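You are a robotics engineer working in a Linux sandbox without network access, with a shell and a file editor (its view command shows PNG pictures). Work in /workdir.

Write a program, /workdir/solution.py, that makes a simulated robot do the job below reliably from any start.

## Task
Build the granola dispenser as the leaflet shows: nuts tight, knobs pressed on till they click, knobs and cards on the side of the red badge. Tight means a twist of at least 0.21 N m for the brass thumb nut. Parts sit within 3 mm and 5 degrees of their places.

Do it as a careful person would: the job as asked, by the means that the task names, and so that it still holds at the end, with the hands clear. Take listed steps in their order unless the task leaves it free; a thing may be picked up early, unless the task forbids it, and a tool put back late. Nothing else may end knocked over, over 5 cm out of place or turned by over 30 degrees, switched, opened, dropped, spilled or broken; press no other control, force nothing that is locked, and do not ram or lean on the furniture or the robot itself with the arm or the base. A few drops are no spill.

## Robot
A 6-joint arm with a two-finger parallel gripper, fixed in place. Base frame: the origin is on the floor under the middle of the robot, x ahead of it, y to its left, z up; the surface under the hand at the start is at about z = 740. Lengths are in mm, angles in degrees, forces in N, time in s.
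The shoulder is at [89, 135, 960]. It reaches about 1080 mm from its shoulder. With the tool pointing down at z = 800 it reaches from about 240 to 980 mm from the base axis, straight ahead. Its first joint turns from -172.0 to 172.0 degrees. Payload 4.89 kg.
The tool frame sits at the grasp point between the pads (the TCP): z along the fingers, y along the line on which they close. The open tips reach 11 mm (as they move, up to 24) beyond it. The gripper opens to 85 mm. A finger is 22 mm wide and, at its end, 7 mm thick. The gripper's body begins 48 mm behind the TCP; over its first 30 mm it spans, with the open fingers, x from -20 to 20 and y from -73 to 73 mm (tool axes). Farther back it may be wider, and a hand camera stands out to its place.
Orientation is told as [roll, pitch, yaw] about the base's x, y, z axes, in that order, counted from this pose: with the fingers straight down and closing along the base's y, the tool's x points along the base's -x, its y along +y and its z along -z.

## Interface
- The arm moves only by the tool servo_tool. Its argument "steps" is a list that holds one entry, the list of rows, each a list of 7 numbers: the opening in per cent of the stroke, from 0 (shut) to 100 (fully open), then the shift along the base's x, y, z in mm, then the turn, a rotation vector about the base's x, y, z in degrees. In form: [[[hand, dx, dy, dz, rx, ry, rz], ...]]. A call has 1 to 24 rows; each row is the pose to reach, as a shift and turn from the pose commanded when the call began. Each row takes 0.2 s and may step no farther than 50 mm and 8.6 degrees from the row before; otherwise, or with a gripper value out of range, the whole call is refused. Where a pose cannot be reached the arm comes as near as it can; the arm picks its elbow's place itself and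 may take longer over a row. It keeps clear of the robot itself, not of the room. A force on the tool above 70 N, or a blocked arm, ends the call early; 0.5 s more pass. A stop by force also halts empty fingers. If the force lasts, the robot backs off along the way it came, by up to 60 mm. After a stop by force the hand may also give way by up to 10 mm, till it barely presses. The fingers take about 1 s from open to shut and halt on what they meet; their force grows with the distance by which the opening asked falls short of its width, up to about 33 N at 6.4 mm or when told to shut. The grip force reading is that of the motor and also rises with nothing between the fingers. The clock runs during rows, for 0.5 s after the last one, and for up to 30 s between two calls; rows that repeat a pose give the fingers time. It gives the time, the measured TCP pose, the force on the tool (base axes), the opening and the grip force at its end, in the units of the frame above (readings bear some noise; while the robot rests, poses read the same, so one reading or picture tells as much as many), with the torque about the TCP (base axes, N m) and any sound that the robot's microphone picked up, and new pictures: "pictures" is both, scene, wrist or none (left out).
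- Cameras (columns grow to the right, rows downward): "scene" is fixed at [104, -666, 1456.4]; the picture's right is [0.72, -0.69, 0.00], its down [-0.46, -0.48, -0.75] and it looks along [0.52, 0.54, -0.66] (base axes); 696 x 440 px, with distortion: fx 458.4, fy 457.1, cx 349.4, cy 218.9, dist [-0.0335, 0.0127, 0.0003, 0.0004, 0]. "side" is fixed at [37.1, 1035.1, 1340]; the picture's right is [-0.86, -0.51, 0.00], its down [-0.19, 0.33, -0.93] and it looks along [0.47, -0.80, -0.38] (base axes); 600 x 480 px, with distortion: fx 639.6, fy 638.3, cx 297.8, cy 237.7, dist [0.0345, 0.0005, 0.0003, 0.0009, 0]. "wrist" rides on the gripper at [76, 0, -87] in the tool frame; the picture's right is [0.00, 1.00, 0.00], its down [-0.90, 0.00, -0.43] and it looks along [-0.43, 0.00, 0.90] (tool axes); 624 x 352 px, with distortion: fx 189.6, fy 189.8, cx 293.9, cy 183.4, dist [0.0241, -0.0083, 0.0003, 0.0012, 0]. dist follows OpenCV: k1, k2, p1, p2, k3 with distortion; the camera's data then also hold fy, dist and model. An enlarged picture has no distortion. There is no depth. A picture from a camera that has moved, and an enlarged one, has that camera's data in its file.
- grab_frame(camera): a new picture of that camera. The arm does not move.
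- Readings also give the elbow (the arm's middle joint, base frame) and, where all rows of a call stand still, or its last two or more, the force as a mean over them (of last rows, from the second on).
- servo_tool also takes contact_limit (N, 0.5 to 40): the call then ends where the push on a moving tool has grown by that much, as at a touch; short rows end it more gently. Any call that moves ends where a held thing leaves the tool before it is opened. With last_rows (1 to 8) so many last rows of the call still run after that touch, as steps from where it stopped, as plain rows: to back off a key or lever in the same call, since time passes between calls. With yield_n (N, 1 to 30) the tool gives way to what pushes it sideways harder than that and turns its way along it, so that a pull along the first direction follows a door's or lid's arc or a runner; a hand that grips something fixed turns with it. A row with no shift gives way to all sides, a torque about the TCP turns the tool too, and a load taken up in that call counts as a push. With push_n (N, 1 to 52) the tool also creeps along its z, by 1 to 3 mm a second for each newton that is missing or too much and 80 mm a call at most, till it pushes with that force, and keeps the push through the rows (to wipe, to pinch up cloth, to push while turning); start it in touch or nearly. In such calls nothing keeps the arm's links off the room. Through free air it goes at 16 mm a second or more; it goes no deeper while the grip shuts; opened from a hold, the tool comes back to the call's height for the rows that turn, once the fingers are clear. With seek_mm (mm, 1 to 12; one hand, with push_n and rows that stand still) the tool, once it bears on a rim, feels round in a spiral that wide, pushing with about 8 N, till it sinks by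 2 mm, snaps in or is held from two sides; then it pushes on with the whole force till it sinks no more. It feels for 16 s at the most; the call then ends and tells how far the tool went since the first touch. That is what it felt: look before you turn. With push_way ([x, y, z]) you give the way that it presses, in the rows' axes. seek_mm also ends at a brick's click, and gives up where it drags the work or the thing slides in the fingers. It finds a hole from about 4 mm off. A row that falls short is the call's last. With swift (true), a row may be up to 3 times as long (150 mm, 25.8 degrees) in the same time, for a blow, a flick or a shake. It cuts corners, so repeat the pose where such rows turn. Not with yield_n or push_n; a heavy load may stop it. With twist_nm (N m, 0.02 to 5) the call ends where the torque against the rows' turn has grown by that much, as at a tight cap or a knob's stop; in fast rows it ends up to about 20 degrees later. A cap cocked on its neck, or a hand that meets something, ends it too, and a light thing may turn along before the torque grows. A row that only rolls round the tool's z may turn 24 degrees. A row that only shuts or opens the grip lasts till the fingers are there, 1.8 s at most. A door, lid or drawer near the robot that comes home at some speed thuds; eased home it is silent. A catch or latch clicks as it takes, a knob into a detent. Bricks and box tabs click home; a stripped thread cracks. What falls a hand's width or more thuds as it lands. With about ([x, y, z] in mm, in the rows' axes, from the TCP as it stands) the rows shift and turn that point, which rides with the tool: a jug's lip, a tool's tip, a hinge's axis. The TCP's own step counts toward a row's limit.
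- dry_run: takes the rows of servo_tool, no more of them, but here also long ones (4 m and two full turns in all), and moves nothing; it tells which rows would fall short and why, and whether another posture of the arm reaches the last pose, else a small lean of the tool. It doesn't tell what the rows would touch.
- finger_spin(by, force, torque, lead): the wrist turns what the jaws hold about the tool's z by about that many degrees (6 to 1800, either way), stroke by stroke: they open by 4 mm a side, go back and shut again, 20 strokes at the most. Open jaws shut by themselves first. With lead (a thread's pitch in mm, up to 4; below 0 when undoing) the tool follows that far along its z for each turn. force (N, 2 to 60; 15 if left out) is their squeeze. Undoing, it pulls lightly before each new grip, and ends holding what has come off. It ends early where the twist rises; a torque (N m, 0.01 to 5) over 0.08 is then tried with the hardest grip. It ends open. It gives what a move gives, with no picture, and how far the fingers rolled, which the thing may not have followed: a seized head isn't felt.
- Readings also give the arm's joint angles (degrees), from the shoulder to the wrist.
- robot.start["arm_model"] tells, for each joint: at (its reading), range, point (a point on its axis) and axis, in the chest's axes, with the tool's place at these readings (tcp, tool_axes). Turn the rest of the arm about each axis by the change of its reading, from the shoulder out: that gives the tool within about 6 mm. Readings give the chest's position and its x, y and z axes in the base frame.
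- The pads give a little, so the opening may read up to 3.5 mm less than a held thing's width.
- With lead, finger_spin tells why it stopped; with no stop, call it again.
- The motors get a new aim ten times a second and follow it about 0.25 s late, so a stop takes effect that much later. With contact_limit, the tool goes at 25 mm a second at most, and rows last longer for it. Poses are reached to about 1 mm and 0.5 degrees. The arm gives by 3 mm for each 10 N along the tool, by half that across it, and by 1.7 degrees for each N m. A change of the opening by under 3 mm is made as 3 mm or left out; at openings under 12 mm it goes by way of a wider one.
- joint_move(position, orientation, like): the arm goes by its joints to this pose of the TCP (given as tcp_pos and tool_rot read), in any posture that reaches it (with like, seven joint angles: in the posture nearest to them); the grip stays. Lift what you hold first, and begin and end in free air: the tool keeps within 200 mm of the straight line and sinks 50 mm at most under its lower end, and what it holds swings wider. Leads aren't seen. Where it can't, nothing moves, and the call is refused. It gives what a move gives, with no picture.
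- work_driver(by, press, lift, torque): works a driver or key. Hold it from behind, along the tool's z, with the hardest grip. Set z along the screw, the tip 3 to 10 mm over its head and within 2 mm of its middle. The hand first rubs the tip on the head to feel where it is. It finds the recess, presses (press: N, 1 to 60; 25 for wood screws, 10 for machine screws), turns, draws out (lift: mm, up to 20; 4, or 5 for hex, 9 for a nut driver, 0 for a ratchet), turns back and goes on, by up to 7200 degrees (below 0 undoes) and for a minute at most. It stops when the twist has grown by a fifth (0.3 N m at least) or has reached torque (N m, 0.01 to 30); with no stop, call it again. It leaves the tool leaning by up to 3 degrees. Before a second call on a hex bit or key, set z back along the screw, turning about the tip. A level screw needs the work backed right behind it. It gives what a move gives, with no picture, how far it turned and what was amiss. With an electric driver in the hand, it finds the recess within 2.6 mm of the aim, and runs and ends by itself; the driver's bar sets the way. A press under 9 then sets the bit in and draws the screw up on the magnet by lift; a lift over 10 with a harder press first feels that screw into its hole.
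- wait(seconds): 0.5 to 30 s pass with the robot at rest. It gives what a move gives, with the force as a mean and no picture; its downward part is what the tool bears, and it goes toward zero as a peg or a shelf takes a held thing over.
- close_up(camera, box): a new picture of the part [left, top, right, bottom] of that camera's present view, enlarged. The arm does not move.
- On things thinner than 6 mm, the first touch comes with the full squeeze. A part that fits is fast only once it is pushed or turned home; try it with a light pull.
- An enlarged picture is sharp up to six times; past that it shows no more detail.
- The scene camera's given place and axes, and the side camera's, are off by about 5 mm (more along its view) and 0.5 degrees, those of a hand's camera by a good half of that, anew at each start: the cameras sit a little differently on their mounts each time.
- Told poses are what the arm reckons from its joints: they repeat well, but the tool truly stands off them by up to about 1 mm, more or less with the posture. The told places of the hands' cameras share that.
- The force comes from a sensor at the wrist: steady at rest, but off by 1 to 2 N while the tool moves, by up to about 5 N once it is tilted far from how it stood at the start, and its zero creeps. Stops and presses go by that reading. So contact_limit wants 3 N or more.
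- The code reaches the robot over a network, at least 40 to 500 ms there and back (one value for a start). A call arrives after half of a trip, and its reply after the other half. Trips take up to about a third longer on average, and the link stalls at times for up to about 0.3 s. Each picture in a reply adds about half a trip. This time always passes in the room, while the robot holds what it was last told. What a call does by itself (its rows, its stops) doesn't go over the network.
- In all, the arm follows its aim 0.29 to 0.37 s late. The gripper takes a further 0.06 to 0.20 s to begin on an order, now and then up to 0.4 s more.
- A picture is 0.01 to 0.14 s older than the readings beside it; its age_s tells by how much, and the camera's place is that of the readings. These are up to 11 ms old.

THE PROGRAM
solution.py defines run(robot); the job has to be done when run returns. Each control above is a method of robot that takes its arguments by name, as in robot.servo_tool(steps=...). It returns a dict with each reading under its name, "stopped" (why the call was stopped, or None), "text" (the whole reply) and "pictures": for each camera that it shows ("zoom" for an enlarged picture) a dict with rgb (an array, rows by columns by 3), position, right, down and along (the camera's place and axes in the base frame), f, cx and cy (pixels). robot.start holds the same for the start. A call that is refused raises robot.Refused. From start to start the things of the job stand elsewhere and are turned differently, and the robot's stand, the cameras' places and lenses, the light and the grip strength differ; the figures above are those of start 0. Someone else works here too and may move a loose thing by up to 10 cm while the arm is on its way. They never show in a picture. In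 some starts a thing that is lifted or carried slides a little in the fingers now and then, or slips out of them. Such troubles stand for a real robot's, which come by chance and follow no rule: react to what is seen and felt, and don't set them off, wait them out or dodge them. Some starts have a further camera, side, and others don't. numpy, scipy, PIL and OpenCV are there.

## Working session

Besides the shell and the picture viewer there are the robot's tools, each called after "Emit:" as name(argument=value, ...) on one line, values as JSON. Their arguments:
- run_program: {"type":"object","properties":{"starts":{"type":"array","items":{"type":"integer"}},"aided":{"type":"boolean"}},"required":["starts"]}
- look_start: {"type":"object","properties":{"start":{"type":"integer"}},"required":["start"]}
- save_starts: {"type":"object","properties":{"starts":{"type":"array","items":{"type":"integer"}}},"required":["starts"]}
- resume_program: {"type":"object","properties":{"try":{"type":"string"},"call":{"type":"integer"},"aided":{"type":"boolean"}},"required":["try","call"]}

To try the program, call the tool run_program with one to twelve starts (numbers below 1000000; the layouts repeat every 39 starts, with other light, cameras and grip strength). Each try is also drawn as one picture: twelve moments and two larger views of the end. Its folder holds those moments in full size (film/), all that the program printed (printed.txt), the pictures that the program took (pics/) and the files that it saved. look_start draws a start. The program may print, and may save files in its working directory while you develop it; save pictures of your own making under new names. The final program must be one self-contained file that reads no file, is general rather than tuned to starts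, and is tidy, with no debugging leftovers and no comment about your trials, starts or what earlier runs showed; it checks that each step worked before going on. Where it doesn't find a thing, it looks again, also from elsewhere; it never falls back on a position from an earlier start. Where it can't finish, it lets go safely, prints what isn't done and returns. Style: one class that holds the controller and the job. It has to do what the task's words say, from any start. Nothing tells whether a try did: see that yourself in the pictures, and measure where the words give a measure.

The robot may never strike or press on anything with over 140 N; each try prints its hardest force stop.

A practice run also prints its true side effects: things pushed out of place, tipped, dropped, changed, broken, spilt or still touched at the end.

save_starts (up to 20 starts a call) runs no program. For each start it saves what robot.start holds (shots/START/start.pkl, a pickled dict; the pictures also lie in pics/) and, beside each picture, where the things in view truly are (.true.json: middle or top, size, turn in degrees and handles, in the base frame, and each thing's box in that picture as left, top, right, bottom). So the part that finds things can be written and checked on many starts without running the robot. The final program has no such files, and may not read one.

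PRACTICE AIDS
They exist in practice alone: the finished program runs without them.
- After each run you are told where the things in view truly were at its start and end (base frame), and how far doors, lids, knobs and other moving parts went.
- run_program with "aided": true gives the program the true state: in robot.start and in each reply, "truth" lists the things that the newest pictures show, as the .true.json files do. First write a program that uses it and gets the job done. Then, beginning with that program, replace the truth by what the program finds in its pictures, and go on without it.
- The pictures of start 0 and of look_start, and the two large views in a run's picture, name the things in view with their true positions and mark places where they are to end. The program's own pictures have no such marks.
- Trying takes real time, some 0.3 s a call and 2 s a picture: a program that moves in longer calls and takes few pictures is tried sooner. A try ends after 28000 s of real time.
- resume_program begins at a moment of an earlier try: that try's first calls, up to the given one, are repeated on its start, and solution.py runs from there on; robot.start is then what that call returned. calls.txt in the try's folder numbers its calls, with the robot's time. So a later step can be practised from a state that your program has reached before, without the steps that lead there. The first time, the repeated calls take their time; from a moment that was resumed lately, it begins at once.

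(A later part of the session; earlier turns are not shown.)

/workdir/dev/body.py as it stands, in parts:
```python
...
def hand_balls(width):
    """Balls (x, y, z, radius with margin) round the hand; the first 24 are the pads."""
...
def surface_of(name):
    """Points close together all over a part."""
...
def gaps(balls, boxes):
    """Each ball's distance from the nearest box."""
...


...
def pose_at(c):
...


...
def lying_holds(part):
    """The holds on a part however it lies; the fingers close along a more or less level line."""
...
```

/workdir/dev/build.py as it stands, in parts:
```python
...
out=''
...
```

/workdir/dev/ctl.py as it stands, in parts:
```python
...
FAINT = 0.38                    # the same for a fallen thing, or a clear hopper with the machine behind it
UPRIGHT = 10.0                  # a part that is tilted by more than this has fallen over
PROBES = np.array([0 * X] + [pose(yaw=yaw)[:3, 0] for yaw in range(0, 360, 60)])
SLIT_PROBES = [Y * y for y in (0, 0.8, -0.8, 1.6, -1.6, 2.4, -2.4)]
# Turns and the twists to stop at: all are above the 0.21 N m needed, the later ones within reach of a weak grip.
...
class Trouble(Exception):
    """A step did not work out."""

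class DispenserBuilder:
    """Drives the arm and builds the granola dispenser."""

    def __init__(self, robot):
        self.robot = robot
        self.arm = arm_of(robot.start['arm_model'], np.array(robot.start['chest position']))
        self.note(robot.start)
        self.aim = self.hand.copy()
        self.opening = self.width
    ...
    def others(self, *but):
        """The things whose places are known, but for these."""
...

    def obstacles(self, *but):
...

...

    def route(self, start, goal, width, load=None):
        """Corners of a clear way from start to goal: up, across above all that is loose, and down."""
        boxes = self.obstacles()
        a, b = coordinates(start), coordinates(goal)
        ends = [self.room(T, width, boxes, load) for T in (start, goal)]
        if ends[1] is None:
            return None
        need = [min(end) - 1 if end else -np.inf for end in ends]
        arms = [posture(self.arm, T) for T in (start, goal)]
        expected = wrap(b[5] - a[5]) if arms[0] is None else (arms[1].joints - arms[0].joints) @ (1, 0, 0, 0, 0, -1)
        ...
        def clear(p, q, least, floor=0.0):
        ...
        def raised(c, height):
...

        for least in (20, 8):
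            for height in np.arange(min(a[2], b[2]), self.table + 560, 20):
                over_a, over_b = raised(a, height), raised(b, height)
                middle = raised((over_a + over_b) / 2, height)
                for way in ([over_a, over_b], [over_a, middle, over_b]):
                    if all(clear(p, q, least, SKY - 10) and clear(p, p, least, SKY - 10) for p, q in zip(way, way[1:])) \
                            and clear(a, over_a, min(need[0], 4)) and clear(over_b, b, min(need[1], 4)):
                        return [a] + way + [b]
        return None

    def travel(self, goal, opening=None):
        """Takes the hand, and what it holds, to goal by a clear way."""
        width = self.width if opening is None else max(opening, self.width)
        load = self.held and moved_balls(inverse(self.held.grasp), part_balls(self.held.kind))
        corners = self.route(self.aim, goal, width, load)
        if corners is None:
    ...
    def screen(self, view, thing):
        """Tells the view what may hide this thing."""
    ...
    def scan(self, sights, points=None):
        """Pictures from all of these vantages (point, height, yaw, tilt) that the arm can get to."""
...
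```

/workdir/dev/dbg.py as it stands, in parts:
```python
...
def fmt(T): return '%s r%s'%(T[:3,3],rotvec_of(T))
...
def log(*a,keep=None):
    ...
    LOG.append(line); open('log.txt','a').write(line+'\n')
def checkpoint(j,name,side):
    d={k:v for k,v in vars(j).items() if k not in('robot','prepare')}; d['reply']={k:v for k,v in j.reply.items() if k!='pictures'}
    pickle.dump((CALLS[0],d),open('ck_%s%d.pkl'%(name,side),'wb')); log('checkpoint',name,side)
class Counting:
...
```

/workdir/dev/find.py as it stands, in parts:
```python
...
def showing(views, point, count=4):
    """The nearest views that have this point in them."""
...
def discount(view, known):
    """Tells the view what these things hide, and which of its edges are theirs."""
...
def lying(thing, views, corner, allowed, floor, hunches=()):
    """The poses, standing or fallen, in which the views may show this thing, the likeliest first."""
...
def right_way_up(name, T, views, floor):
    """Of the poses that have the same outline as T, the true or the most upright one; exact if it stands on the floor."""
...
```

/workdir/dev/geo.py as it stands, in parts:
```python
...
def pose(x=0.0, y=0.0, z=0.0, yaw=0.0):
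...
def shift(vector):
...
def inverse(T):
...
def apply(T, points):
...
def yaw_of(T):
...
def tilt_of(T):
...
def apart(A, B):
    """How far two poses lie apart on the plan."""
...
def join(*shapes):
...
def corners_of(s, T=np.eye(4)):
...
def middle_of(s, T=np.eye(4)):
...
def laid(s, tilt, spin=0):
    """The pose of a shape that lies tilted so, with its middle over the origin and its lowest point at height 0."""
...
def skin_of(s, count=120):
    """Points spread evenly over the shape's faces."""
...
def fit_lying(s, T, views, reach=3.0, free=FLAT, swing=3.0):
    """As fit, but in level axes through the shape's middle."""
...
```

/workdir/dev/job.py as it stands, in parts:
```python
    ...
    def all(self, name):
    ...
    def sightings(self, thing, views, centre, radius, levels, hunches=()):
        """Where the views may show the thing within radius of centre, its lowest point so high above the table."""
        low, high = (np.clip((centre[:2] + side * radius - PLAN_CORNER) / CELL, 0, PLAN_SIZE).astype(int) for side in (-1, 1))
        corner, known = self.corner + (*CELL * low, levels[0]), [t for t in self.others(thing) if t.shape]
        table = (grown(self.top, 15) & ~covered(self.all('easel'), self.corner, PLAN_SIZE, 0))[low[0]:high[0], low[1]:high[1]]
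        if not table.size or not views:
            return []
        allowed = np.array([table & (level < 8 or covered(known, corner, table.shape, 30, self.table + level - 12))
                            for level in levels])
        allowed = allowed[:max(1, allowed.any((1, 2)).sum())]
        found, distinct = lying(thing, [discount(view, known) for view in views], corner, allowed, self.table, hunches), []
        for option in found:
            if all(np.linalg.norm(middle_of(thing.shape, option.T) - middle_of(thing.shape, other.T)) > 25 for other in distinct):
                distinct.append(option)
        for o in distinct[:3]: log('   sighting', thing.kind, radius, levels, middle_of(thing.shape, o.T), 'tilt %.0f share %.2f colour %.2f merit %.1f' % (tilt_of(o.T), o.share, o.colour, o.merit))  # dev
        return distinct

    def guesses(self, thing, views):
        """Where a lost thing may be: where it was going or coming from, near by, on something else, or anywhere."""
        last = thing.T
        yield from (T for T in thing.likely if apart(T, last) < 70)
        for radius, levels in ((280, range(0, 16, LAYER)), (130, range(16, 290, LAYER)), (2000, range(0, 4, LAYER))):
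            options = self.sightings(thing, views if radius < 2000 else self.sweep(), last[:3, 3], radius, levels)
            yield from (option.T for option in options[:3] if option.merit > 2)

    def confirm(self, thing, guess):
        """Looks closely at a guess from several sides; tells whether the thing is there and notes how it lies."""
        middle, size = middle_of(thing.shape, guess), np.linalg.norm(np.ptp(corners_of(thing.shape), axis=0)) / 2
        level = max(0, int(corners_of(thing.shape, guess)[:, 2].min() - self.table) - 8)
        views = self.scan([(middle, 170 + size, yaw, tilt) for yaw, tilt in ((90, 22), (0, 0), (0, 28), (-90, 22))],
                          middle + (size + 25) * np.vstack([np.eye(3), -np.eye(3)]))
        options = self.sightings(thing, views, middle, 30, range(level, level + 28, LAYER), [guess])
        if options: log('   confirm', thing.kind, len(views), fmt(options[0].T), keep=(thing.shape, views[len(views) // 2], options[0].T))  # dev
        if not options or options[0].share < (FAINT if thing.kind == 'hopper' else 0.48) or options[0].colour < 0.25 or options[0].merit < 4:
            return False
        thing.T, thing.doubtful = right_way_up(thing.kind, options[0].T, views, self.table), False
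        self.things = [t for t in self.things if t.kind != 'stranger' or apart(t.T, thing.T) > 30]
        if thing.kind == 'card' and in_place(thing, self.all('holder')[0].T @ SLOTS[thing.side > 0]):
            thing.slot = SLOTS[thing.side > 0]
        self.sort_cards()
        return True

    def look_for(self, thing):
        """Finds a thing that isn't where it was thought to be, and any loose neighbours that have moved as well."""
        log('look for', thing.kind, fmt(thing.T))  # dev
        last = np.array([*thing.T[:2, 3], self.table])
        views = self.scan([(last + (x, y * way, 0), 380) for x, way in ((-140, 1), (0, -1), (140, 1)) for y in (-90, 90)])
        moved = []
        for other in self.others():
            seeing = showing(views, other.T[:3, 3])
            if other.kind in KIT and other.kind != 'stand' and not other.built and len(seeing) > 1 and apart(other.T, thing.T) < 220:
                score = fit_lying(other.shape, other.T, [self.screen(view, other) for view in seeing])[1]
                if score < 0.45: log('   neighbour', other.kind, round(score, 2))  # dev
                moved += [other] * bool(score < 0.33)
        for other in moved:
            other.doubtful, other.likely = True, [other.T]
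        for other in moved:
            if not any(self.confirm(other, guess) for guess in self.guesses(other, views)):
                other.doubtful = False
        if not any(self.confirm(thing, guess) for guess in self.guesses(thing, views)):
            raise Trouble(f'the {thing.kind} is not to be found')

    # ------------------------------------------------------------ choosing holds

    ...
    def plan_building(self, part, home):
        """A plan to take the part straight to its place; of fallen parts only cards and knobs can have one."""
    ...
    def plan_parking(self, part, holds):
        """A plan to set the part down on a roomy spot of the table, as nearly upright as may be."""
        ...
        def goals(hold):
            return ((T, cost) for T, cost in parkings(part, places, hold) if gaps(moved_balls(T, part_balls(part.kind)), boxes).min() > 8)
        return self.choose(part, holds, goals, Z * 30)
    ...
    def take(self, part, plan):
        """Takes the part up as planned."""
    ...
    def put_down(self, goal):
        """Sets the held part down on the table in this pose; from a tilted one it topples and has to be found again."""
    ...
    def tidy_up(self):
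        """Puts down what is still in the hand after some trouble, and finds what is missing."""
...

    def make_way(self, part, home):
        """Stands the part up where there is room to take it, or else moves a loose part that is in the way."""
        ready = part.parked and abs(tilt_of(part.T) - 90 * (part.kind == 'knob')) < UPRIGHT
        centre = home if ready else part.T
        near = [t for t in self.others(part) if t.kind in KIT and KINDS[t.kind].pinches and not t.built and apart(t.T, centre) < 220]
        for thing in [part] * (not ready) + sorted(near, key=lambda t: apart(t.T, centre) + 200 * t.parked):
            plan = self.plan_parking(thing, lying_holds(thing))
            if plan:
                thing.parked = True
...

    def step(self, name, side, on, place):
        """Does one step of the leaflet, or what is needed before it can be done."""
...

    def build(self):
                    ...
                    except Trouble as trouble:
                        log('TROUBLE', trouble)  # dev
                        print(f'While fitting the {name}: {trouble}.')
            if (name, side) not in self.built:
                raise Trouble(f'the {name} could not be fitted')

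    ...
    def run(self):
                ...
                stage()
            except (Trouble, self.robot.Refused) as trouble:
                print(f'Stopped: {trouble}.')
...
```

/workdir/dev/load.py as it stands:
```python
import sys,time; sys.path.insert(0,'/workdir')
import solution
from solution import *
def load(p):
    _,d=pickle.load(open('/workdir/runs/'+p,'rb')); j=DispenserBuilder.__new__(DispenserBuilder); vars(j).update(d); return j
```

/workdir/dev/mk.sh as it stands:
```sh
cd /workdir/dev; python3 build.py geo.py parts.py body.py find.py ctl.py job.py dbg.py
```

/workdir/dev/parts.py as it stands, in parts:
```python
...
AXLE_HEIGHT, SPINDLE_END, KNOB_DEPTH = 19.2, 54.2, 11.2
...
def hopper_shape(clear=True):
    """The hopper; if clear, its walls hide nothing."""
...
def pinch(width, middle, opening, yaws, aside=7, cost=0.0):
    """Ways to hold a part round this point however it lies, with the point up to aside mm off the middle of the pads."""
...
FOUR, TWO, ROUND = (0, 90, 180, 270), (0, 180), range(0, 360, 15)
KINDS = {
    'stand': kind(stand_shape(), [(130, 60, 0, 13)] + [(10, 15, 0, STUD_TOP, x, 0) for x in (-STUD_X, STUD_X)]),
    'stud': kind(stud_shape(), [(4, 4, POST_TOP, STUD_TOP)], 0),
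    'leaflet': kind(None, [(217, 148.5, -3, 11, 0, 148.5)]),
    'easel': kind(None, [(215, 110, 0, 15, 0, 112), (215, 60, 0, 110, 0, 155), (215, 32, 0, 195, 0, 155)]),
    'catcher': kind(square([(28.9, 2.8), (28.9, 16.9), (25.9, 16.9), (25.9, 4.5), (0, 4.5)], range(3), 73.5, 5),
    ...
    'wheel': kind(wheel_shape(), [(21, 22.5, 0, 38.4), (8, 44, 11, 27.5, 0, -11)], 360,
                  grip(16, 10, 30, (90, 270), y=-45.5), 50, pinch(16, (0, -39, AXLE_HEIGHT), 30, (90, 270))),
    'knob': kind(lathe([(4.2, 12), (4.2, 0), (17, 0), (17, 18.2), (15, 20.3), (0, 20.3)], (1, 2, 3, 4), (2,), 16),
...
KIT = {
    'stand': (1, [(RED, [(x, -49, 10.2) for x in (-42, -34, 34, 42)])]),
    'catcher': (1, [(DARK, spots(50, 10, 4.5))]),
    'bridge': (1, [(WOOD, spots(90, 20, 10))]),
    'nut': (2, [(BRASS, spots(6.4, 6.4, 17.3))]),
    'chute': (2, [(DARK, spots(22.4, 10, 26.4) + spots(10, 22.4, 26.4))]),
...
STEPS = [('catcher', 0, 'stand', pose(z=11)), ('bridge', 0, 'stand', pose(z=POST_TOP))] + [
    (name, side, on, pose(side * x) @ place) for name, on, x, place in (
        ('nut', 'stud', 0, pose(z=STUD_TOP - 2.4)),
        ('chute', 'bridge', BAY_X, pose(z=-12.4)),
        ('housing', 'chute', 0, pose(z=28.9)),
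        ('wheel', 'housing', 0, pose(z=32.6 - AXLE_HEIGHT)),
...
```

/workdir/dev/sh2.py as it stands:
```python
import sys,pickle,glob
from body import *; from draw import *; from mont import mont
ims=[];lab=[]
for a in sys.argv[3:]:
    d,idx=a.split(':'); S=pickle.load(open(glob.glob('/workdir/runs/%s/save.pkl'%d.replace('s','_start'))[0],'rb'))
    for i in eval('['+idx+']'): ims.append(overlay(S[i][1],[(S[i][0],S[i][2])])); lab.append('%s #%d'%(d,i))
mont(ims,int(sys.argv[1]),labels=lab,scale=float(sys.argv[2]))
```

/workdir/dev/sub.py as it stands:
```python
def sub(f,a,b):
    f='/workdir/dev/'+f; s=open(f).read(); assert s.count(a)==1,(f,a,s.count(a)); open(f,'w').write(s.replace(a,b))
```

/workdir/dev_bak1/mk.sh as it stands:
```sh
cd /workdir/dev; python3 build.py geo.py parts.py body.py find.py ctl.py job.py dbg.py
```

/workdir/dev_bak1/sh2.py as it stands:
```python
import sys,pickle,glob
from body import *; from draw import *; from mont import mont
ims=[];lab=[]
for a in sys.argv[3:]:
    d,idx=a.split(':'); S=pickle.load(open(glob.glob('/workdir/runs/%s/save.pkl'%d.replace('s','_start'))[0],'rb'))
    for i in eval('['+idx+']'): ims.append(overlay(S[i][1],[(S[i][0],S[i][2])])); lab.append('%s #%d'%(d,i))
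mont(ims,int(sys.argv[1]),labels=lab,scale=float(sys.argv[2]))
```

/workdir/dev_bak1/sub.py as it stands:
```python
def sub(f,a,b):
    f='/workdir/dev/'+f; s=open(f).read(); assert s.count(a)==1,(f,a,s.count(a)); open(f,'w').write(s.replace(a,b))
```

```bash
cd /workdir/dev && python3 - <<'E'
from sub import sub
sub('ctl.py','''    def route(self, start, goal, width, load=None):
        """Corners of a clear way from start to goal: up, across above all that is loose, and down."""''','''    def route(self, start, goal, width, load=None, sidesteps=SIDESTEPS):
        """Corners of a clear way from start to goal: aside if need be, up, across above all that is loose, and down."""''')
sub('ctl.py','''                        return [a] + way + [b]
        return None
''','''                        return [a] + way + [b]
        for step in sidesteps:
            aside = a + np.r_[step, 0, 0, 0]
            if clear(a, aside, min(need[0], 4)) and clear(aside, raised(aside, a[2] + 150), 4):
                rest = self.route(pose_at(aside), goal, width, load, ())
                return rest and [a] + rest
        return None
''')
sub('ctl.py','''SLIT_PROBES =''','''SIDESTEPS = [pose(yaw=yaw)[:3, 0] * size for size in (15, 35, 70) for yaw in range(0, 360, 45)]
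SLIT_PROBES =''')
sub('ctl.py','''class DispenserBuilder:''','''class Impasse(Exception):
    """The job can't go on."""


class DispenserBuilder:''')
sub('job.py','''        found, distinct = lying(thing, [discount(view, known) for view in views], corner, allowed, self.table, hunches), []
        for option in found:
            if all(np.linalg.norm(middle_of(thing.shape, option.T) - middle_of(thing.shape, other.T)) > 25 for other in distinct):
                distinct.append(option)
''','''        twins, distinct = [other for other in known if other.kind == thing.kind], []
        for option in lying(thing, [discount(view, known) for view in views], corner, allowed, self.table, hunches):
            if all(np.linalg.norm(middle_of(thing.shape, option.T) - middle_of(thing.shape, other.T)) > 22 for other in twins + distinct):
                distinct.append(option)
''')
sub('job.py',"if option.merit > 2)","if option.merit > 0.5)")
s=open('job.py').read(); a=s.index('    def look_for(self'); b=s.index('    # ------------------------------------------------------------ choosing holds')
s=s[:a]+'''    def follow_neighbours(self, thing, views):
        """Finds the loose parts near a lost thing that the views don't show in their places any more."""
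        moved = []
        for other in self.others():
            seeing = showing(views, other.T[:3, 3])
            if other.kind in KIT and other.kind != 'stand' and not other.built and len(seeing) > 1 and apart(other.T, thing.T) < 220:
                score = fit_lying(other.shape, other.T, [self.screen(view, other) for view in seeing])[1]
                if score < 0.33: log('   neighbour', other.kind, round(score, 2))  # dev
                moved += [other] * bool(score < 0.33)
        for other in moved:
            other.doubtful = True
        for other in moved:
            if not any(self.confirm(other, guess) for guess in self.guesses(other, views, [other.T])):
                other.doubtful = False

    def look_for(self, thing):
        """Finds a thing that isn't where it was thought to be, looking again from elsewhere if need be."""
        log('look for', thing.kind, fmt(thing.T))  # dev
        last = np.array([*thing.T[:2, 3], self.table])
        for height, yaw in ((380, 0), (270, 90), (320, -90)):
            views = self.scan([(last + (x, y * way, 0), height, yaw) for x, way in ((-140, 1), (0, -1), (140, 1)) for y in (-90, 90)])
            self.follow_neighbours(thing, views)
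            if any(self.confirm(thing, guess) for guess in self.guesses(thing, views, thing.likely)):
                return
        raise Impasse(f'the {thing.kind} is not to be found')

'''+s[b:]
a=s.index('    def make_way(self'); b=s.index('    def step(self')
s=s[:a]+'''    def plan_without(self, part, home, things):
        """A plan to build the part in or else to stand it up in the open, as it would be with these things gone."""
        kept, self.things = self.things, [t for t in self.things if not any(t is gone for gone in things)]
        ready = part.parked and abs(tilt_of(part.T) - 90 * (part.kind == 'knob')) < UPRIGHT
        plan = self.plan_building(part, home) or (None if ready else self.plan_parking(part, lying_holds(part)))
        self.things = kept
        return plan

    def make_way(self, part, home):
        """Stands the part up where there is room to take it, or else moves a loose part that is in the way."""
        loose = [t for t in self.others(part) if t.kind in KIT and KINDS[t.kind].pinches and not t.built]
        loose.sort(key=lambda thing: min(apart(thing.T, part.T), apart(thing.T, home)))
        thing, plan = part, self.plan_without(part, home, [])
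        if plan is None:
            needed = loose[:5] if self.plan_without(part, home, loose[:5]) else []
            for spare in needed[::-1]:
                fewer = [t for t in needed if t is not spare]
                needed = fewer if self.plan_without(part, home, fewer) else needed
            thing, plan = next(((t, plan) for t in needed for plan in [self.plan_parking(t, lying_holds(t))] if plan), (part, None))
        if plan is None:
            raise Impasse(f'the {part.kind} is out of reach')
        thing.parked = True
        self.take(thing, plan)
        self.put_down(plan.goal)

'''+s[b:]
open('job.py','w').write(s)
sub('job.py','''    def guesses(self, thing, views):
        """Where a lost thing may be: where it was going or coming from, near by, on something else, or anywhere."""
        last = thing.T
        yield from (T for T in thing.likely if apart(T, last) < 70)''','''    def guesses(self, thing, views, likely):
        """Where a lost thing may be: in one of these likely poses, near by, on something else, or anywhere."""
        last = thing.T
        yield from (T for T in likely if apart(T, last) < 70)''')
sub('job.py',"except (Trouble, self.robot.Refused) as trouble:","except (Trouble, Impasse, self.robot.Refused) as trouble:")
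sub('job.py',"raise Trouble(f'the {name} could not be fitted')","raise Impasse(f'the {name} could not be fitted')")
sub('job.py',"log('TROUBLE', trouble)  # dev","log('TROUBLE', trouble); checkpoint(self, 'tr', CALLS[0], 0)  # dev")
sub('dbg.py',"def checkpoint(j,name,side):","def checkpoint(j,name,side,say=1):")
sub('dbg.py',"; log('checkpoint',name,side)","; say and log('checkpoint',name,side)")
sub('parts.py',"pinch(16, (0, -39, AXLE_HEIGHT), 30, (90, 270))","pinch(16, (0, -39, AXLE_HEIGHT), 30, (90, 270)) + pinch(44.4, Z * 38, 54, TWO, cost=6)")
E
sh mk.sh; cat > mc.py <<'E'
from load import *
import random, collections
from scipy.spatial import ConvexHull
def rests(name):
    s=KINDS[name].shape; P=corners_of(hopper_shape(False) if name=='hopper' else s); com=skin_of(hopper_shape(False) if name=='hopper' else s,600).mean(0)
    H=ConvexHull(P); out={}
    for eq,tri in zip(H.equations,H.simplices):
        n=eq[:3]; foot=com-n*(n@com+eq[3]); a,b,c=P[tri]
        if all(np.cross(q-p,foot-p)@np.cross(b-a,c-a)>=-1e-6 for p,q in((a,b),(b,c),(c,a))):
            R=np.eye(4); R[:3,:3]=Rotation.align_vectors([-Z],[n])[0].as_matrix(); R=shift(-np.r_[middle_of(s,R)[:2],apply(R,P)[:,2].min()])@R
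            out.setdefault(round(tilt_of(R)/8)*8,[]).append(R)
    return out
def one(a):
    name,side=a; random.seed(1); j=load(f'030_start13/ck_{name}{side}.pkl'); S=j.built['stand',0]
    part=[t for t in j.all(name) if not t.built and t.side!=-side][0]; part.slot=None; part.parked=False
    j.things=[t for t in j.things if t.built or t is part or t.kind in('stand','easel','leaflet','holder')]
    _,_,on,place=[s for s in STEPS if s[:2]==(name,side)][0]; home=(j.built.get((on,side)) or j.built[on,0]).T@place
    res=[]
    for tilt,Rs in sorted(rests(name).items()):
        if name=='wheel' and tilt>8: continue
        c=collections.Counter(); bad=[]
        while sum(c.values())<N:
            part.T=S.T@pose(random.uniform(-230,230),random.uniform(-150,150),0,random.uniform(0,360))@random.choice(Rs)
            if gaps(np.pad(apply(part.T,surface_of(name)[::5]),((0,0),(0,1))),j.obstacles(part)).min()<0: continue
            if name=='card': part.T=part.T
            p=j.plan_building(part,home); k='B'
            if not p: p=j.plan_parking(part,lying_holds(part)); k='P%d'%round(tilt_of(p.goal)) if p else 'X'
            c[k]+=1
            if not p: bad.append(tuple(int(v) for v in middle_of(part.shape,inverse(S.T)@part.T)[:2]))
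        res.append('%s t%d %s %s'%(name,tilt,dict(c),bad[:4]))
    return '\n'.join(res)
N=int(sys.argv[1])
from multiprocessing import Pool
with Pool(2) as p:
    for r in p.imap(one,[(n,1) for n in sys.argv[2:]]): print(r)
E
nproc; time OMP_NUM_THREADS=1 timeout 550 python3 mc.py 20 nut chute housing wheel knob seal hopper card lid
```

```text
2
nut t0 {'B': 18, 'P0': 2} []
nut t40 {'P0': 20} []
nut t88 {'P0': 12, 'P60': 3, 'P30': 4, 'X': 1} [(-147, -19)]
nut t176 {'P90': 18, 'P120': 2} []
chute t0 {'B': 20} []
chute t56 {'P0': 19, 'P30': 1} []
chute t176 {'P120': 4, 'P90': 16} []
housing t0 {'B': 20} []
housing t88 {'P0': 11, 'P30': 9} []
housing t176 {'P60': 16, 'P90': 4} []
wheel t0 {'B': 13, 'P0': 7} []
knob t0 {'B': 19, 'P60': 1} []
knob t88 {'B': 20} []
knob t176 {'P90': 19, 'P120': 1} []
seal t0 {'B': 20} []
seal t88 {'P60': 4, 'P90': 2, 'P30': 9, 'P0': 5} []
seal t176 {'P120': 3, 'P90': 17} []
hopper t0 {'B': 20} []
hopper t56 {'P0': 19, 'P60': 1} []
hopper t80 {'P60': 3, 'P0': 17} []
hopper t88 {'P60': 3, 'X': 5, 'P0': 11, 'P90': 1} [(99, 108), (74, 120), (-187, 50), (154, 133)]
hopper t176 {'P60': 20} []
card t0 {'B': 14, 'X': 6} [(-175, 78), (-30, 78), (-107, 90), (3, 123)]
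card t88 {'B': 14, 'X': 3, 'P60': 3} [(-151, 110), (150, 86), (74, -72)]
card t176 {'P90': 6, 'P60': 7, 'X': 5, 'P120': 2} [(-106, 110), (-14, 107), (96, 100), (128, 96)]
lid t0 {'B': 20} []
lid t152 {'X': 20} [(-178, -85), (221, -15), (203, -32), (-116, -119)]
lid t160 {'X': 20} [(-25, 127), (202, 121), (-228, -93), (185, -142)]
lid t176 {'X': 20} [(160, -63), (174, 77), (-223, -106), (186, -139)]
real	6m29.458s
user	11m40.518s
sys	0m3.260s
```

```bash
cd /workdir/dev && mv DROP DROP_ && grep "checkpoint nut -1\|checkpoint seal -1" /workdir/runs/030_start13/log.txt /workdir/runs/030_start6/log.txt && cat > EXP_flip.py <<'E'
import sys
G=DispenserBuilder.plan_parking.__globals__; orig=G['parkings']
def flipping(part,places,hold):
    for cost,tilt in sorted(((180-abs(tilt))/2,tilt) for tilt in range(-150,181,30)):
        lie=laid(KINDS[part.kind].shape,tilt,-90-yaw_of(hold.way.T)); hand=lie@hold.grasp
        if hand[2,2]>0.45 and apply(hand,hand_balls(hold.way.width)[:24,:3])[:,2].min()>0.6:
            for (rank,place),yaw in itertools.product(enumerate(places),range(0,360,45)): yield pose(*place,yaw)@lie,cost+rank
G['parkings']=flipping
for n in FLIP:
    part=min((t for t in j.all(n) if not t.built),key=lambda t:t.T[0,3])
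    for k in range(3):
        try:
            j.tidy_up()
            if tilt_of(part.T)>160: break
            plan=j.plan_parking(part,lying_holds(part))
            if not plan: break
            j.take(part,plan); j.put_down(plan.goal); j.tidy_up()
        except Trouble as e: log('TROUBLE',e)
    print('flipped',n,round(tilt_of(part.T)))
G['parkings']=orig
j.prepare=lambda:0; j.run()
E
(echo "FLIP=('nut','chute','housing','knob','seal','hopper')"; cat EXP_flip.py) > EXP.py; echo 030_start13/ck_nut-1.pkl > RESUME; sh mk.sh
```

```text
/workdir/runs/030_start13/log.txt: 160 checkpoint nut -1
/workdir/runs/030_start13/log.txt: 428 checkpoint seal -1
/workdir/runs/030_start6/log.txt: 146 checkpoint nut -1
/workdir/runs/030_start6/log.txt: 416 checkpoint seal -1
```

Emit:
resume_program(try="030_start13", call=160)

```text
start 13: the program ran to its end; ended at 1293 s after 446 calls; force stops 0; side effects: none; picture: runs/034_start13/film.png
truly, at the start (base frame, mm): crumb catcher middle [549.0, -14.0, 748.0], turned -90.0 degrees; wooden bridge middle [666.0, -23.0, 745.0], turned -87.0 degrees; dispenser chute middle [705.0, 194.0, 758.0], turned -95.0 degrees; wheel housing middle [849.0, 432.0, 770.0], turned 180.0 degrees; hopper seal middle [584.0, 370.0, 747.0], turned 147.0 degrees; clear hopper middle [819.0, 229.0, 792.0], turned -93.0 degrees; hopper lid middle [829.0, 340.0, 754.0], turned -88.0 degrees; paddle wheel middle [597.0, 211.0, 759.0], turned -116.0 degrees; orange granola card middle [564.0, -390.0, 771.0], turned -111.0 degrees; dispenser chute middle [715.0, -199.0, 758.0], turned -85.0 degrees; wheel housing middle [595.0, -284.0, 770.0], turned 175.0 degrees; hopper seal middle [784.0, -457.0, 747.0], turned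 4.0 degrees; clear hopper middle [701.0, -299.0, 792.0], turned -90.0 degrees; hopper lid middle [919.0, -444.0, 754.0], turned -25.0 degrees; paddle wheel middle [613.0, -194.0, 759.0], turned -86.0 degrees; teal muesli card middle [606.0, -406.0, 771.0], turned -111.0 degrees
truly, at the end (base frame, mm): 
flipped nut 175
<run_path>.Impasse: the chute is not to be found
```

```bash
cd /workdir/dev && sed 's/  */ /g' /workdir/runs/034_start13/log.txt | grep -v 'measure\|in hand\|stop touch\|grasp off\|File\|^ [a-z^]' | awk '/sighting/{if($1==c&&$4==r)next; c=$1;r=$4} {print}' | cut -c1-150 | head -40
```

```text
 160 TAKE nut [623.98 290.23 739.7 ] r[0. 0. 0.] lean 45 -> 45 to tilt 90 [596.12 91.38] cost 60.1 width 28 t 302.1
 170 grip 27.5 33.4 [-0.4 -2.4 -0.1]
 181 look for nut [596.07 91.85 754.09] r[ -0.03 -97.98 -69.48]
 194 sighting nut 280 range(0, 16, 4) [586.33 97.08 753.1 ] tilt 90 share 0.53 colour 0.83 merit 4.7
 202 sighting nut 30 range(0, 28, 4) [586.29 98.21 754.06] tilt 91 share 0.74 colour 0.87 merit 14.3
 202 confirm nut 4 [594.28 89.94 754.16] r[ 41.28 -102. -101.13] #5
 202 TAKE nut [594.28 89.94 754.16] r[ 41.28 -102. -101.13] lean 45 -> 44 to tilt 180 [595. 90.] cost 19.7 width 28 t 400.4
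 211 grip 27.2 33.2 [-1.6 -2.5 -2. ]
 222 look for nut [595.04 89.86 758.31] r[-127.14 127.12 -0.23]
 235 sighting nut 280 range(0, 16, 4) [595.87 89.68 749.05] tilt 179 share 0.53 colour 0.72 merit 7.6
 243 sighting nut 30 range(0, 28, 4) [595.9 90.45 748.65] tilt 175 share 0.58 colour 0.91 merit 11.6
 243 confirm nut 4 [594.87 90.25 757.62] r[117.47 132.02 6.46] #11
 243 TAKE chute [704.19 194.65 739.7 ] r[ 0. 0. 85.92] lean 30 -> 60 to tilt 90 [630.33 -22.17] cost 56.0 width 58 t 486.6
 252 grip 58.0 33.3 [ 1.2 -0.7 1.1]
 263 look for chute [630.39 -22.19 769.26] r[ 84.85 -35.31 -35.2 ]
 277 sighting chute 280 range(0, 16, 4) [621.16 -32.9 770.29] tilt 63 share 0.53 colour 1.00 merit 20.7
 285 sighting chute 30 range(0, 28, 4) [620.86 -32.76 768.51] tilt 63 share 0.62 colour 0.99 merit 30.7
 285 confirm chute 4 [638.66 -15.12 755.38] r[ 59.82 -24.97 -40.78] #21
 285 TAKE chute [638.66 -15.12 755.38] r[ 59.82 -24.97 -40.78] lean 30 -> 57 to tilt 150 [627.57 -24.93] cost 28.3 width 58 t 583.5
 295 grip 58.0 32.7 [-0.4 -1.5 1.5]
 306 look for chute [627.49 -25.3 786.75] r[139.94 -57.75 -15.15]
 320 sighting chute 280 range(0, 16, 4) [614.46 -44.85 757.62] tilt 178 share 0.45 colour 0.96 merit 9.6
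 328 sighting chute 30 range(0, 28, 4) [614.69 -44.36 756.92] tilt 178 share 0.47 colour 1.00 merit 11.0
 328 confirm chute 4 [615.23 -43.45 775.32] r[163.55 72.23 -2.63] #27
 337 sighting chute 30 range(0, 28, 4) [ 643.76 -287.21 781.96] tilt 140 share 0.23 colour 0.14 merit -0.6
 337 confirm chute 4 [ 660.56 -288.59 799.86] r[ 99.67 -109.14 -39.02] #28
 337 sighting chute 130 range(16, 290, 4) [747.74 15.71 782.82] tilt 90 share 0.25 colour 0.14 merit -0.4
 384 sighting chute 2000 range(0, 4, 4) [614.95 -45.05 756.21] tilt 179 share 0.45 colour 0.97 merit 9.6
 392 sighting chute 30 range(0, 28, 4) [614.62 -44.31 757.56] tilt 179 share 0.46 colour 1.00 merit 12.6
 392 confirm chute 4 [614.91 -43.82 775.84] r[164.08 72.42 -1.41] #29
 399 sighting chute 30 range(0, 28, 4) [1149.13 246.03 777.63] tilt 46 share 0.33 colour 0.14 merit 0.3
 399 confirm chute 3 [1131.27 244.14 760.58] r[35.31 37.89 90.42] #30
 406 sighting chute 30 range(0, 28, 4) [1145.42 346.05 764.5 ] tilt 13 share 0.28 colour 0.16 merit -0.5
 406 confirm chute 3 [1152. 347.09 745.39] r[ 11.08 -9.11 -82.7 ] #31
 419 sighting chute 280 range(0, 16, 4) [616.16 -43.83 758.48] tilt 178 share 0.42 colour 0.91 merit 8.7
 427 sighting chute 30 range(0, 28, 4) [614.78 -44.3 757.73] tilt 179 share 0.48 colour 1.00 merit 13.7
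 427 confirm chute 4 [615.11 -43.91 775.99] r[164.29 72.46 -1.41] #32
 427 sighting chute 130 range(16, 290, 4) [731.11 31.98 786.06] tilt 111 share 0.26 colour 0.49 merit 0.7
 436 sighting chute 30 range(6, 34, 4) [728.69 28.51 775.71] tilt 132 share 0.15 colour 0.18 merit -1.9
 436 confirm chute 4 [746.38 27.8 792.8 ] r[102.55 -97.17 -46.77] #33
```

```bash
cd /workdir/dev && python3 - <<'E'
import glob,re
for f in sorted(glob.glob('/workdir/runs/03[0-4]*/log.txt')+glob.glob('/workdir/runs/029*/log.txt')):
    last=None; o=[]
    for l in open(f):
        g=re.search(r'^ *(\d+) +sighting (\w+) 30 .*tilt (\d+) share (\S+) colour (\S+) merit (\S+)',l)
        if g and g[1]!=last:
            last=g[1]
            if float(g[6])>-0.5 and (float(g[4])<0.55 or float(g[6])<8): o.append('%s t%s %s/%s/%s'%g.groups()[1:])
    if o: print(f.split('/')[-2],'; '.join(o[:7]))
E
python3 sh2.py 2 1 034s13:27,11
```

```text
029_start1 hopper t0 0.53/0.62/48.6
030_start1 hopper t54 0.43/0.54/22.2; hopper t54 0.42/0.47/19.8; hopper t54 0.42/0.47/19.5; hopper t54 0.43/0.44/19.8; hopper t54 0.42/1.00/21.3; hopper t54 0.43/0.43/20.1; hopper t54 0.43/0.46/21.3
033_start0 hopper t0 0.52/0.64/50.1
033_start2 hopper t0 0.51/0.77/12.9
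033_start4 chute t17 0.41/0.62/7.8
033_start8 chute t4 0.51/0.85/18.6
034_start13 chute t178 0.47/1.00/11.0; chute t179 0.46/1.00/12.6; chute t46 0.33/0.14/0.3; chute t179 0.48/1.00/13.7; chute t178 0.46/1.00/11.8; chute t61 0.29/0.07/-0.0; chute t91 0.28/0.28/-0.2
```

```bash
cd /workdir/dev && python3 - <<'E'
from sub import sub
sub('job.py',"    def confirm(self, thing, guess):","    def confirm(self, thing, guess, least=0.64):")
sub('job.py',"""        if not options or options[0].share < (FAINT if thing.kind == 'hopper' else 0.48) or options[0].colour < 0.25 or options[0].merit < 4:
            return False
        thing.T, thing.doubtful = right_way_up(thing.kind, options[0].T, views, self.table), False
""","""        best = options and options[0]
        if not best or best.share + best.colour / 4 < least - 0.14 * (thing.kind == 'hopper') or best.colour < 0.25 or best.merit < 3:
            return False
        thing.T, thing.doubtful = right_way_up(thing.kind, best.T, views, self.table), False
""")
sub('job.py',"for height, yaw in ((380, 0), (270, 90), (320, -90)):","for height, yaw, least in ((380, 0, 0.64), (270, 90, 0.58), (320, -90, 0.54)):")
sub('job.py',"if any(self.confirm(thing, guess) for guess in self.guesses(thing, views, thing.likely)):","if any(self.confirm(thing, guess, least) for guess in self.guesses(thing, views, thing.likely)):")
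E
sh mk.sh; cat > lg2.sh <<'E'
sed 's/  */ /g; s/\[ /[/g; s/ \]/]/g' /workdir/runs/$1*/log.txt | awk -v a=${2:-0} -v b=${3:-9999} '$1>=a && $1<=b' | grep -v 'measure\|in hand\|stop touch\|grasp off\|File\|^ [a-z^]\|spin\|short\|grip\|confirm\|look for\|back\|studs\|checkpoint\|heard' | awk '/sighting/{if($1==c&&$4==r)next; c=$1;r=$4} {print}' | sed 's/ r\[[^]]*\]//; s/range([^)]*) //; s/\.[0-9][0-9]*\([] ]\)/\1/; s/ t [0-9.]*$//' | cut -c1-120
E
```

```text
(no output)
```

Emit:
resume_program(try="030_start13", call=160)

```text
start 13: the program ran to its end; ended at 3379 s after 1223 calls; force stops 0; side effects: none; picture: runs/035_start13/film.png
truly, at the start (base frame, mm): crumb catcher middle [549.0, -14.0, 748.0], turned -90.0 degrees; wooden bridge middle [666.0, -23.0, 745.0], turned -87.0 degrees; dispenser chute middle [705.0, 194.0, 758.0], turned -95.0 degrees; wheel housing middle [849.0, 432.0, 770.0], turned 180.0 degrees; hopper seal middle [584.0, 370.0, 747.0], turned 147.0 degrees; clear hopper middle [819.0, 229.0, 792.0], turned -93.0 degrees; hopper lid middle [829.0, 340.0, 754.0], turned -88.0 degrees; paddle wheel middle [597.0, 211.0, 759.0], turned -116.0 degrees; orange granola card middle [564.0, -390.0, 771.0], turned -111.0 degrees; dispenser chute middle [715.0, -199.0, 758.0], turned -85.0 degrees; wheel housing middle [595.0, -284.0, 770.0], turned 175.0 degrees; hopper seal middle [784.0, -457.0, 747.0], turned 4.0 degrees; clear hopper middle [701.0, -299.0, 792.0], turned -90.0 degrees; hopper lid middle [919.0, -444.0, 754.0], turned -25.0 degrees; paddle wheel middle [613.0, -194.0, 759.0], turned -86.0 degrees; teal muesli card middle [606.0, -406.0, 771.0], turned -111.0 degrees
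truly, at the end (base frame, mm): crumb catcher middle [796.0, -1.0, 759.0], turned -89.0 degrees; wooden bridge middle [795.0, 0.0, 843.0], turned -90.0 degrees; dispenser chute middle [795.0, 52.0, 844.0], turned -180.0 degrees; wheel housing middle [795.0, 52.0, 885.0], turned 90.0 degrees; hopper seal middle [795.0, 52.0, 917.0], turned -89.0 degrees; clear hopper middle [792.0, 52.0, 964.0], turned -89.0 degrees; hopper lid middle [796.0, 52.0, 1023.0], turned -89.0 degrees; paddle wheel middle [786.0, 51.0, 888.0], turned -90.0 degrees; orange granola card middle [747.0, 52.0, 1014.0], turned -90.0 degrees; dispenser chute middle [795.0, -51.0, 844.0], turned -89.0 degrees; wheel housing middle [795.0, -51.0, 885.0], turned 91.0 degrees; hopper seal middle [795.0, -51.0, 917.0], turned 1.0 degrees; clear hopper middle [791.0, -51.0, 964.0], turned -90.0 degrees; hopper lid middle [795.0, -51.0, 1023.0], turned 0.0 degrees; paddle wheel middle [786.0, -50.0, 888.0], turned -89.0 degrees; teal muesli card middle [747.0, -51.0, 1014.0], turned -91.0 degrees
flipped nut 175
flipped chute 178
flipped housing 180
flipped knob 178
flipped seal 180
flipped hopper 0
While fitting the housing: the housing could not be picked up.
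The dispenser is built.
```

```bash
cd /workdir/dev; sh lg2.sh 035 560 | grep -v "sighting [a-z]* 280\|lean 0 -> 0 to tilt 0 \[7[49]" | cut -c1-105 | head -50
```

```text
 560 TROUBLE the hopper could not be picked up
 581 sighting hopper 30 [701 -299.17 791.95] tilt 0 share 0.59 colour 0.59 merit 63.8
 581 TAKE hopper [704 -299.28 739.7] lean 60 -> 60 to tilt 120 [675.98 -369.02] cost 46.3 width 3
 585 TROUBLE the hopper could not be picked up
 606 sighting hopper 30 [701 -299.08 791.85] tilt 0 share 0.58 colour 0.61 merit 62.8
 606 TAKE nut [599 93.41 757.] lean 45 -> 41 to tilt 90 [591.35 92.5] cost 66.6 PARK width 28
 647 sighting nut 30 [605 92.93 753.59] tilt 90 share 0.56 colour 0.86 merit 8.1
 647 TAKE nut [614 91.85 753.57] lean 45 -> 45 to tilt 0 [607.5 90.] cost 14.3 PARK width 28
 728 TAKE chute [615 -41.02 775.59] lean 30 -> 58 to tilt 90 [615. -21.85] cost 61.8 PARK width 58
 770 sighting chute 30 [616 -30.06 768.83] tilt 63 share 0.62 colour 0.99 merit 27.1
 770 TAKE chute [616 -10.96 755.74] lean 45 -> 18 to tilt 0 [617.5 -10.] cost 8.1 PARK width 58
 834 TAKE housing [549 -282.77 801.19] lean 60 -> 60 to tilt 60 [595.51 -35.51] cost 53.3 PARK width 57.4
 845 TROUBLE the housing could not be picked up
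 867 sighting housing 30 [548 -282.72 770.11] tilt 180 share 0.57 colour 1.00 merit 28.4
 867 TAKE housing [549 -282.6 800.62] lean 60 -> 60 to tilt 60 [615. -27.44] cost 54.5 PARK width 57.4
 909 sighting housing 30 [613 -84.02 768.84] tilt 90 share 0.72 colour 0.98 merit 27.0
 909 TAKE housing [614 -53.46 768.92] lean 45 -> 45 to tilt 0 [615. -52.5] cost 12.7 PARK width 57.4
1017 TAKE knob [686 293.25 759.08] lean 30 -> 58 to tilt 90 [619.68 249.68] cost 15.3 PARK width 34.5
1058 sighting knob 30 [612 245.93 756.21] tilt 90 share 0.68 colour 0.99 merit 13.0
1062 TAKE knob [618 252.29 756.23] lean 0 -> 0 to tilt 90 [753.58 50.98] cost 2.1 PARK width 34.5
1088 TAKE knob [807 -260.36 739.7] lean 40 -> 50 to tilt 90 [753.67 -51.58] cost 8.6 width 34.5
1111 TAKE seal [636 365.88 754.92] lean 30 -> 60 to tilt 90 [637.5 370.1] cost 62.4 PARK width 58
1153 sighting seal 30 [637 362.19 768.78] tilt 90 share 0.74 colour 0.97 merit 16.8
1153 TAKE seal [637 369.8 768.77] lean 60 -> 30 to tilt 0 [637.5 362.5] cost 14.3 PARK width 58
1359 TAKE lid [917 -443.93 739.7] lean 15 -> 15 to tilt 0 [795.33 -51.75] cost 11.4 width 23.8
```

```bash
cd /workdir/dev && sed 's/  */ /g' /workdir/runs/035_start13/log.txt | awk '$1>=548 && $1<=560 || $1>=581 && $1<=585 || $1>=834 && $1<=845' | grep -v sighting | cut -c1-130; awk '$1>=840 && $1<=844 || $1>=583 && $1<=585' /workdir/runs/035_start13/trace.txt | sed 's/  */ /g' | cut -c1-230
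```

```text
 556 confirm hopper 4 [ 704.84 -299.34 739.53] r[ -0.14 -0.01 -90.56] #63
 556 TAKE hopper [ 704.84 -299.34 739.7 ] r[ -0. -0. -90.56] lean 60 -> 60 to tilt 120 [ 675.98 -369.02] cost 46.3 width 3 t 1237.
 560 measure hopper moved [0.16 0.79 0. ] r[0. 0. 0.18] 0.47 #64
 560 TROUBLE the hopper could not be picked up
 560 look for hopper [ 704.84 -299.34 739.7 ] r[ -0. -0. -90.56]
 581 confirm hopper 4 [ 704.97 -299.28 739.87] r[ -0.1 -0.04 -90.49] #65
 581 TAKE hopper [ 704.97 -299.28 739.7 ] r[ -0. -0. -90.49] lean 60 -> 60 to tilt 120 [ 675.98 -369.02] cost 46.3 width 3 t 1326.
 585 measure hopper moved [0.65 1.26 0. ] r[ 0. 0. -0.24] 0.48 #66
 585 TROUBLE the hopper could not be picked up
 585 checkpoint nut -1
 585 look for hopper [ 704.97 -299.28 739.7 ] r[ -0. -0. -90.49]
 834 measure chute moved [ 0.16 -0.1 0. ] r[ 0. 0. -0.18] 0.88 #123
 834 checkpoint housing -1
 834 TAKE housing [ 549.11 -282.77 801.19] r[179.76 -0.24 -0.04] lean 60 -> 60 to tilt 60 [595.51 -35.51] cost 53.3 PARK width 57.
 837 measure housing moved [-0.83 0.1 0. ] r[ 0. -0. 0.26] 0.77 #124
 840 measure housing moved [ 0.13 -0.28 -0. ] r[-0. 0. -0.03] 0.76 #125
 843 grip 0.0 27.5 [ 1.3 -3. 0.4]
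 845 TROUBLE the housing could not be picked up
 845 look for housing [ 548.42 -282.59 801.19] r[179.76 -0.59 -0.04]
583 servo_tool {} 24x[ 28.23 -105.59 79.49 0.01 -65.81 -66.42 69.3 ] -> [595.4, -343.9, 924.1] [2.4, -59.1, -3.0] F[2.6, -2.3, -0.1] M[0.13, 0.16, 0.26] w24.0 []
584 servo_tool {} 4x[ 28.23 -1.55 1.17 -20. -1.45 -0.86 0.47] -> [593.8, -342.9, 903.9] [-0.3, -60.1, -0.2] F[2.0, -1.5, 0.2] M[0.11, 0.13, 0.18] w24.0 []
841 servo_tool {} 2x[84.71 0.14 0.27 0. 0. 0. 0.04] -> [484.7, -281.8, 795.8] [0.6, 60.1, -179.8] F[1.7, -2.9, 0.3] M[0.16, 0.1, 0.31] w72.0 []
842 servo_tool {'contact_limit': 5} 24x[ 84.71 47.09 -0.38 -27.14 0.01 0.03 -0.01] -> [492.2, -282.3, 791.7] [0.6, 60.1, -179.8] F[1.6, -3.2, 0.4] M[0.18, 0.11, 0.36] w72.0 []
843 servo_tool {} 1x[0. 0. 0. 0. 0. 0. 0.] -> [492.2, -282.3, 791.7] [0.6, 60.1, -179.8] F[1.3, -3.0, 0.4] M[0.18, 0.1, 0.34] w0.0 []
844 servo_tool {} 1x[84.71 0. 0. 0. 0. 0. 0. ] -> [492.2, -282.3, 791.7] [0.6, 60.1, -179.8] F[1.4, -3.1, 0.5] M[0.19, 0.11, 0.35] w71.5 []
```

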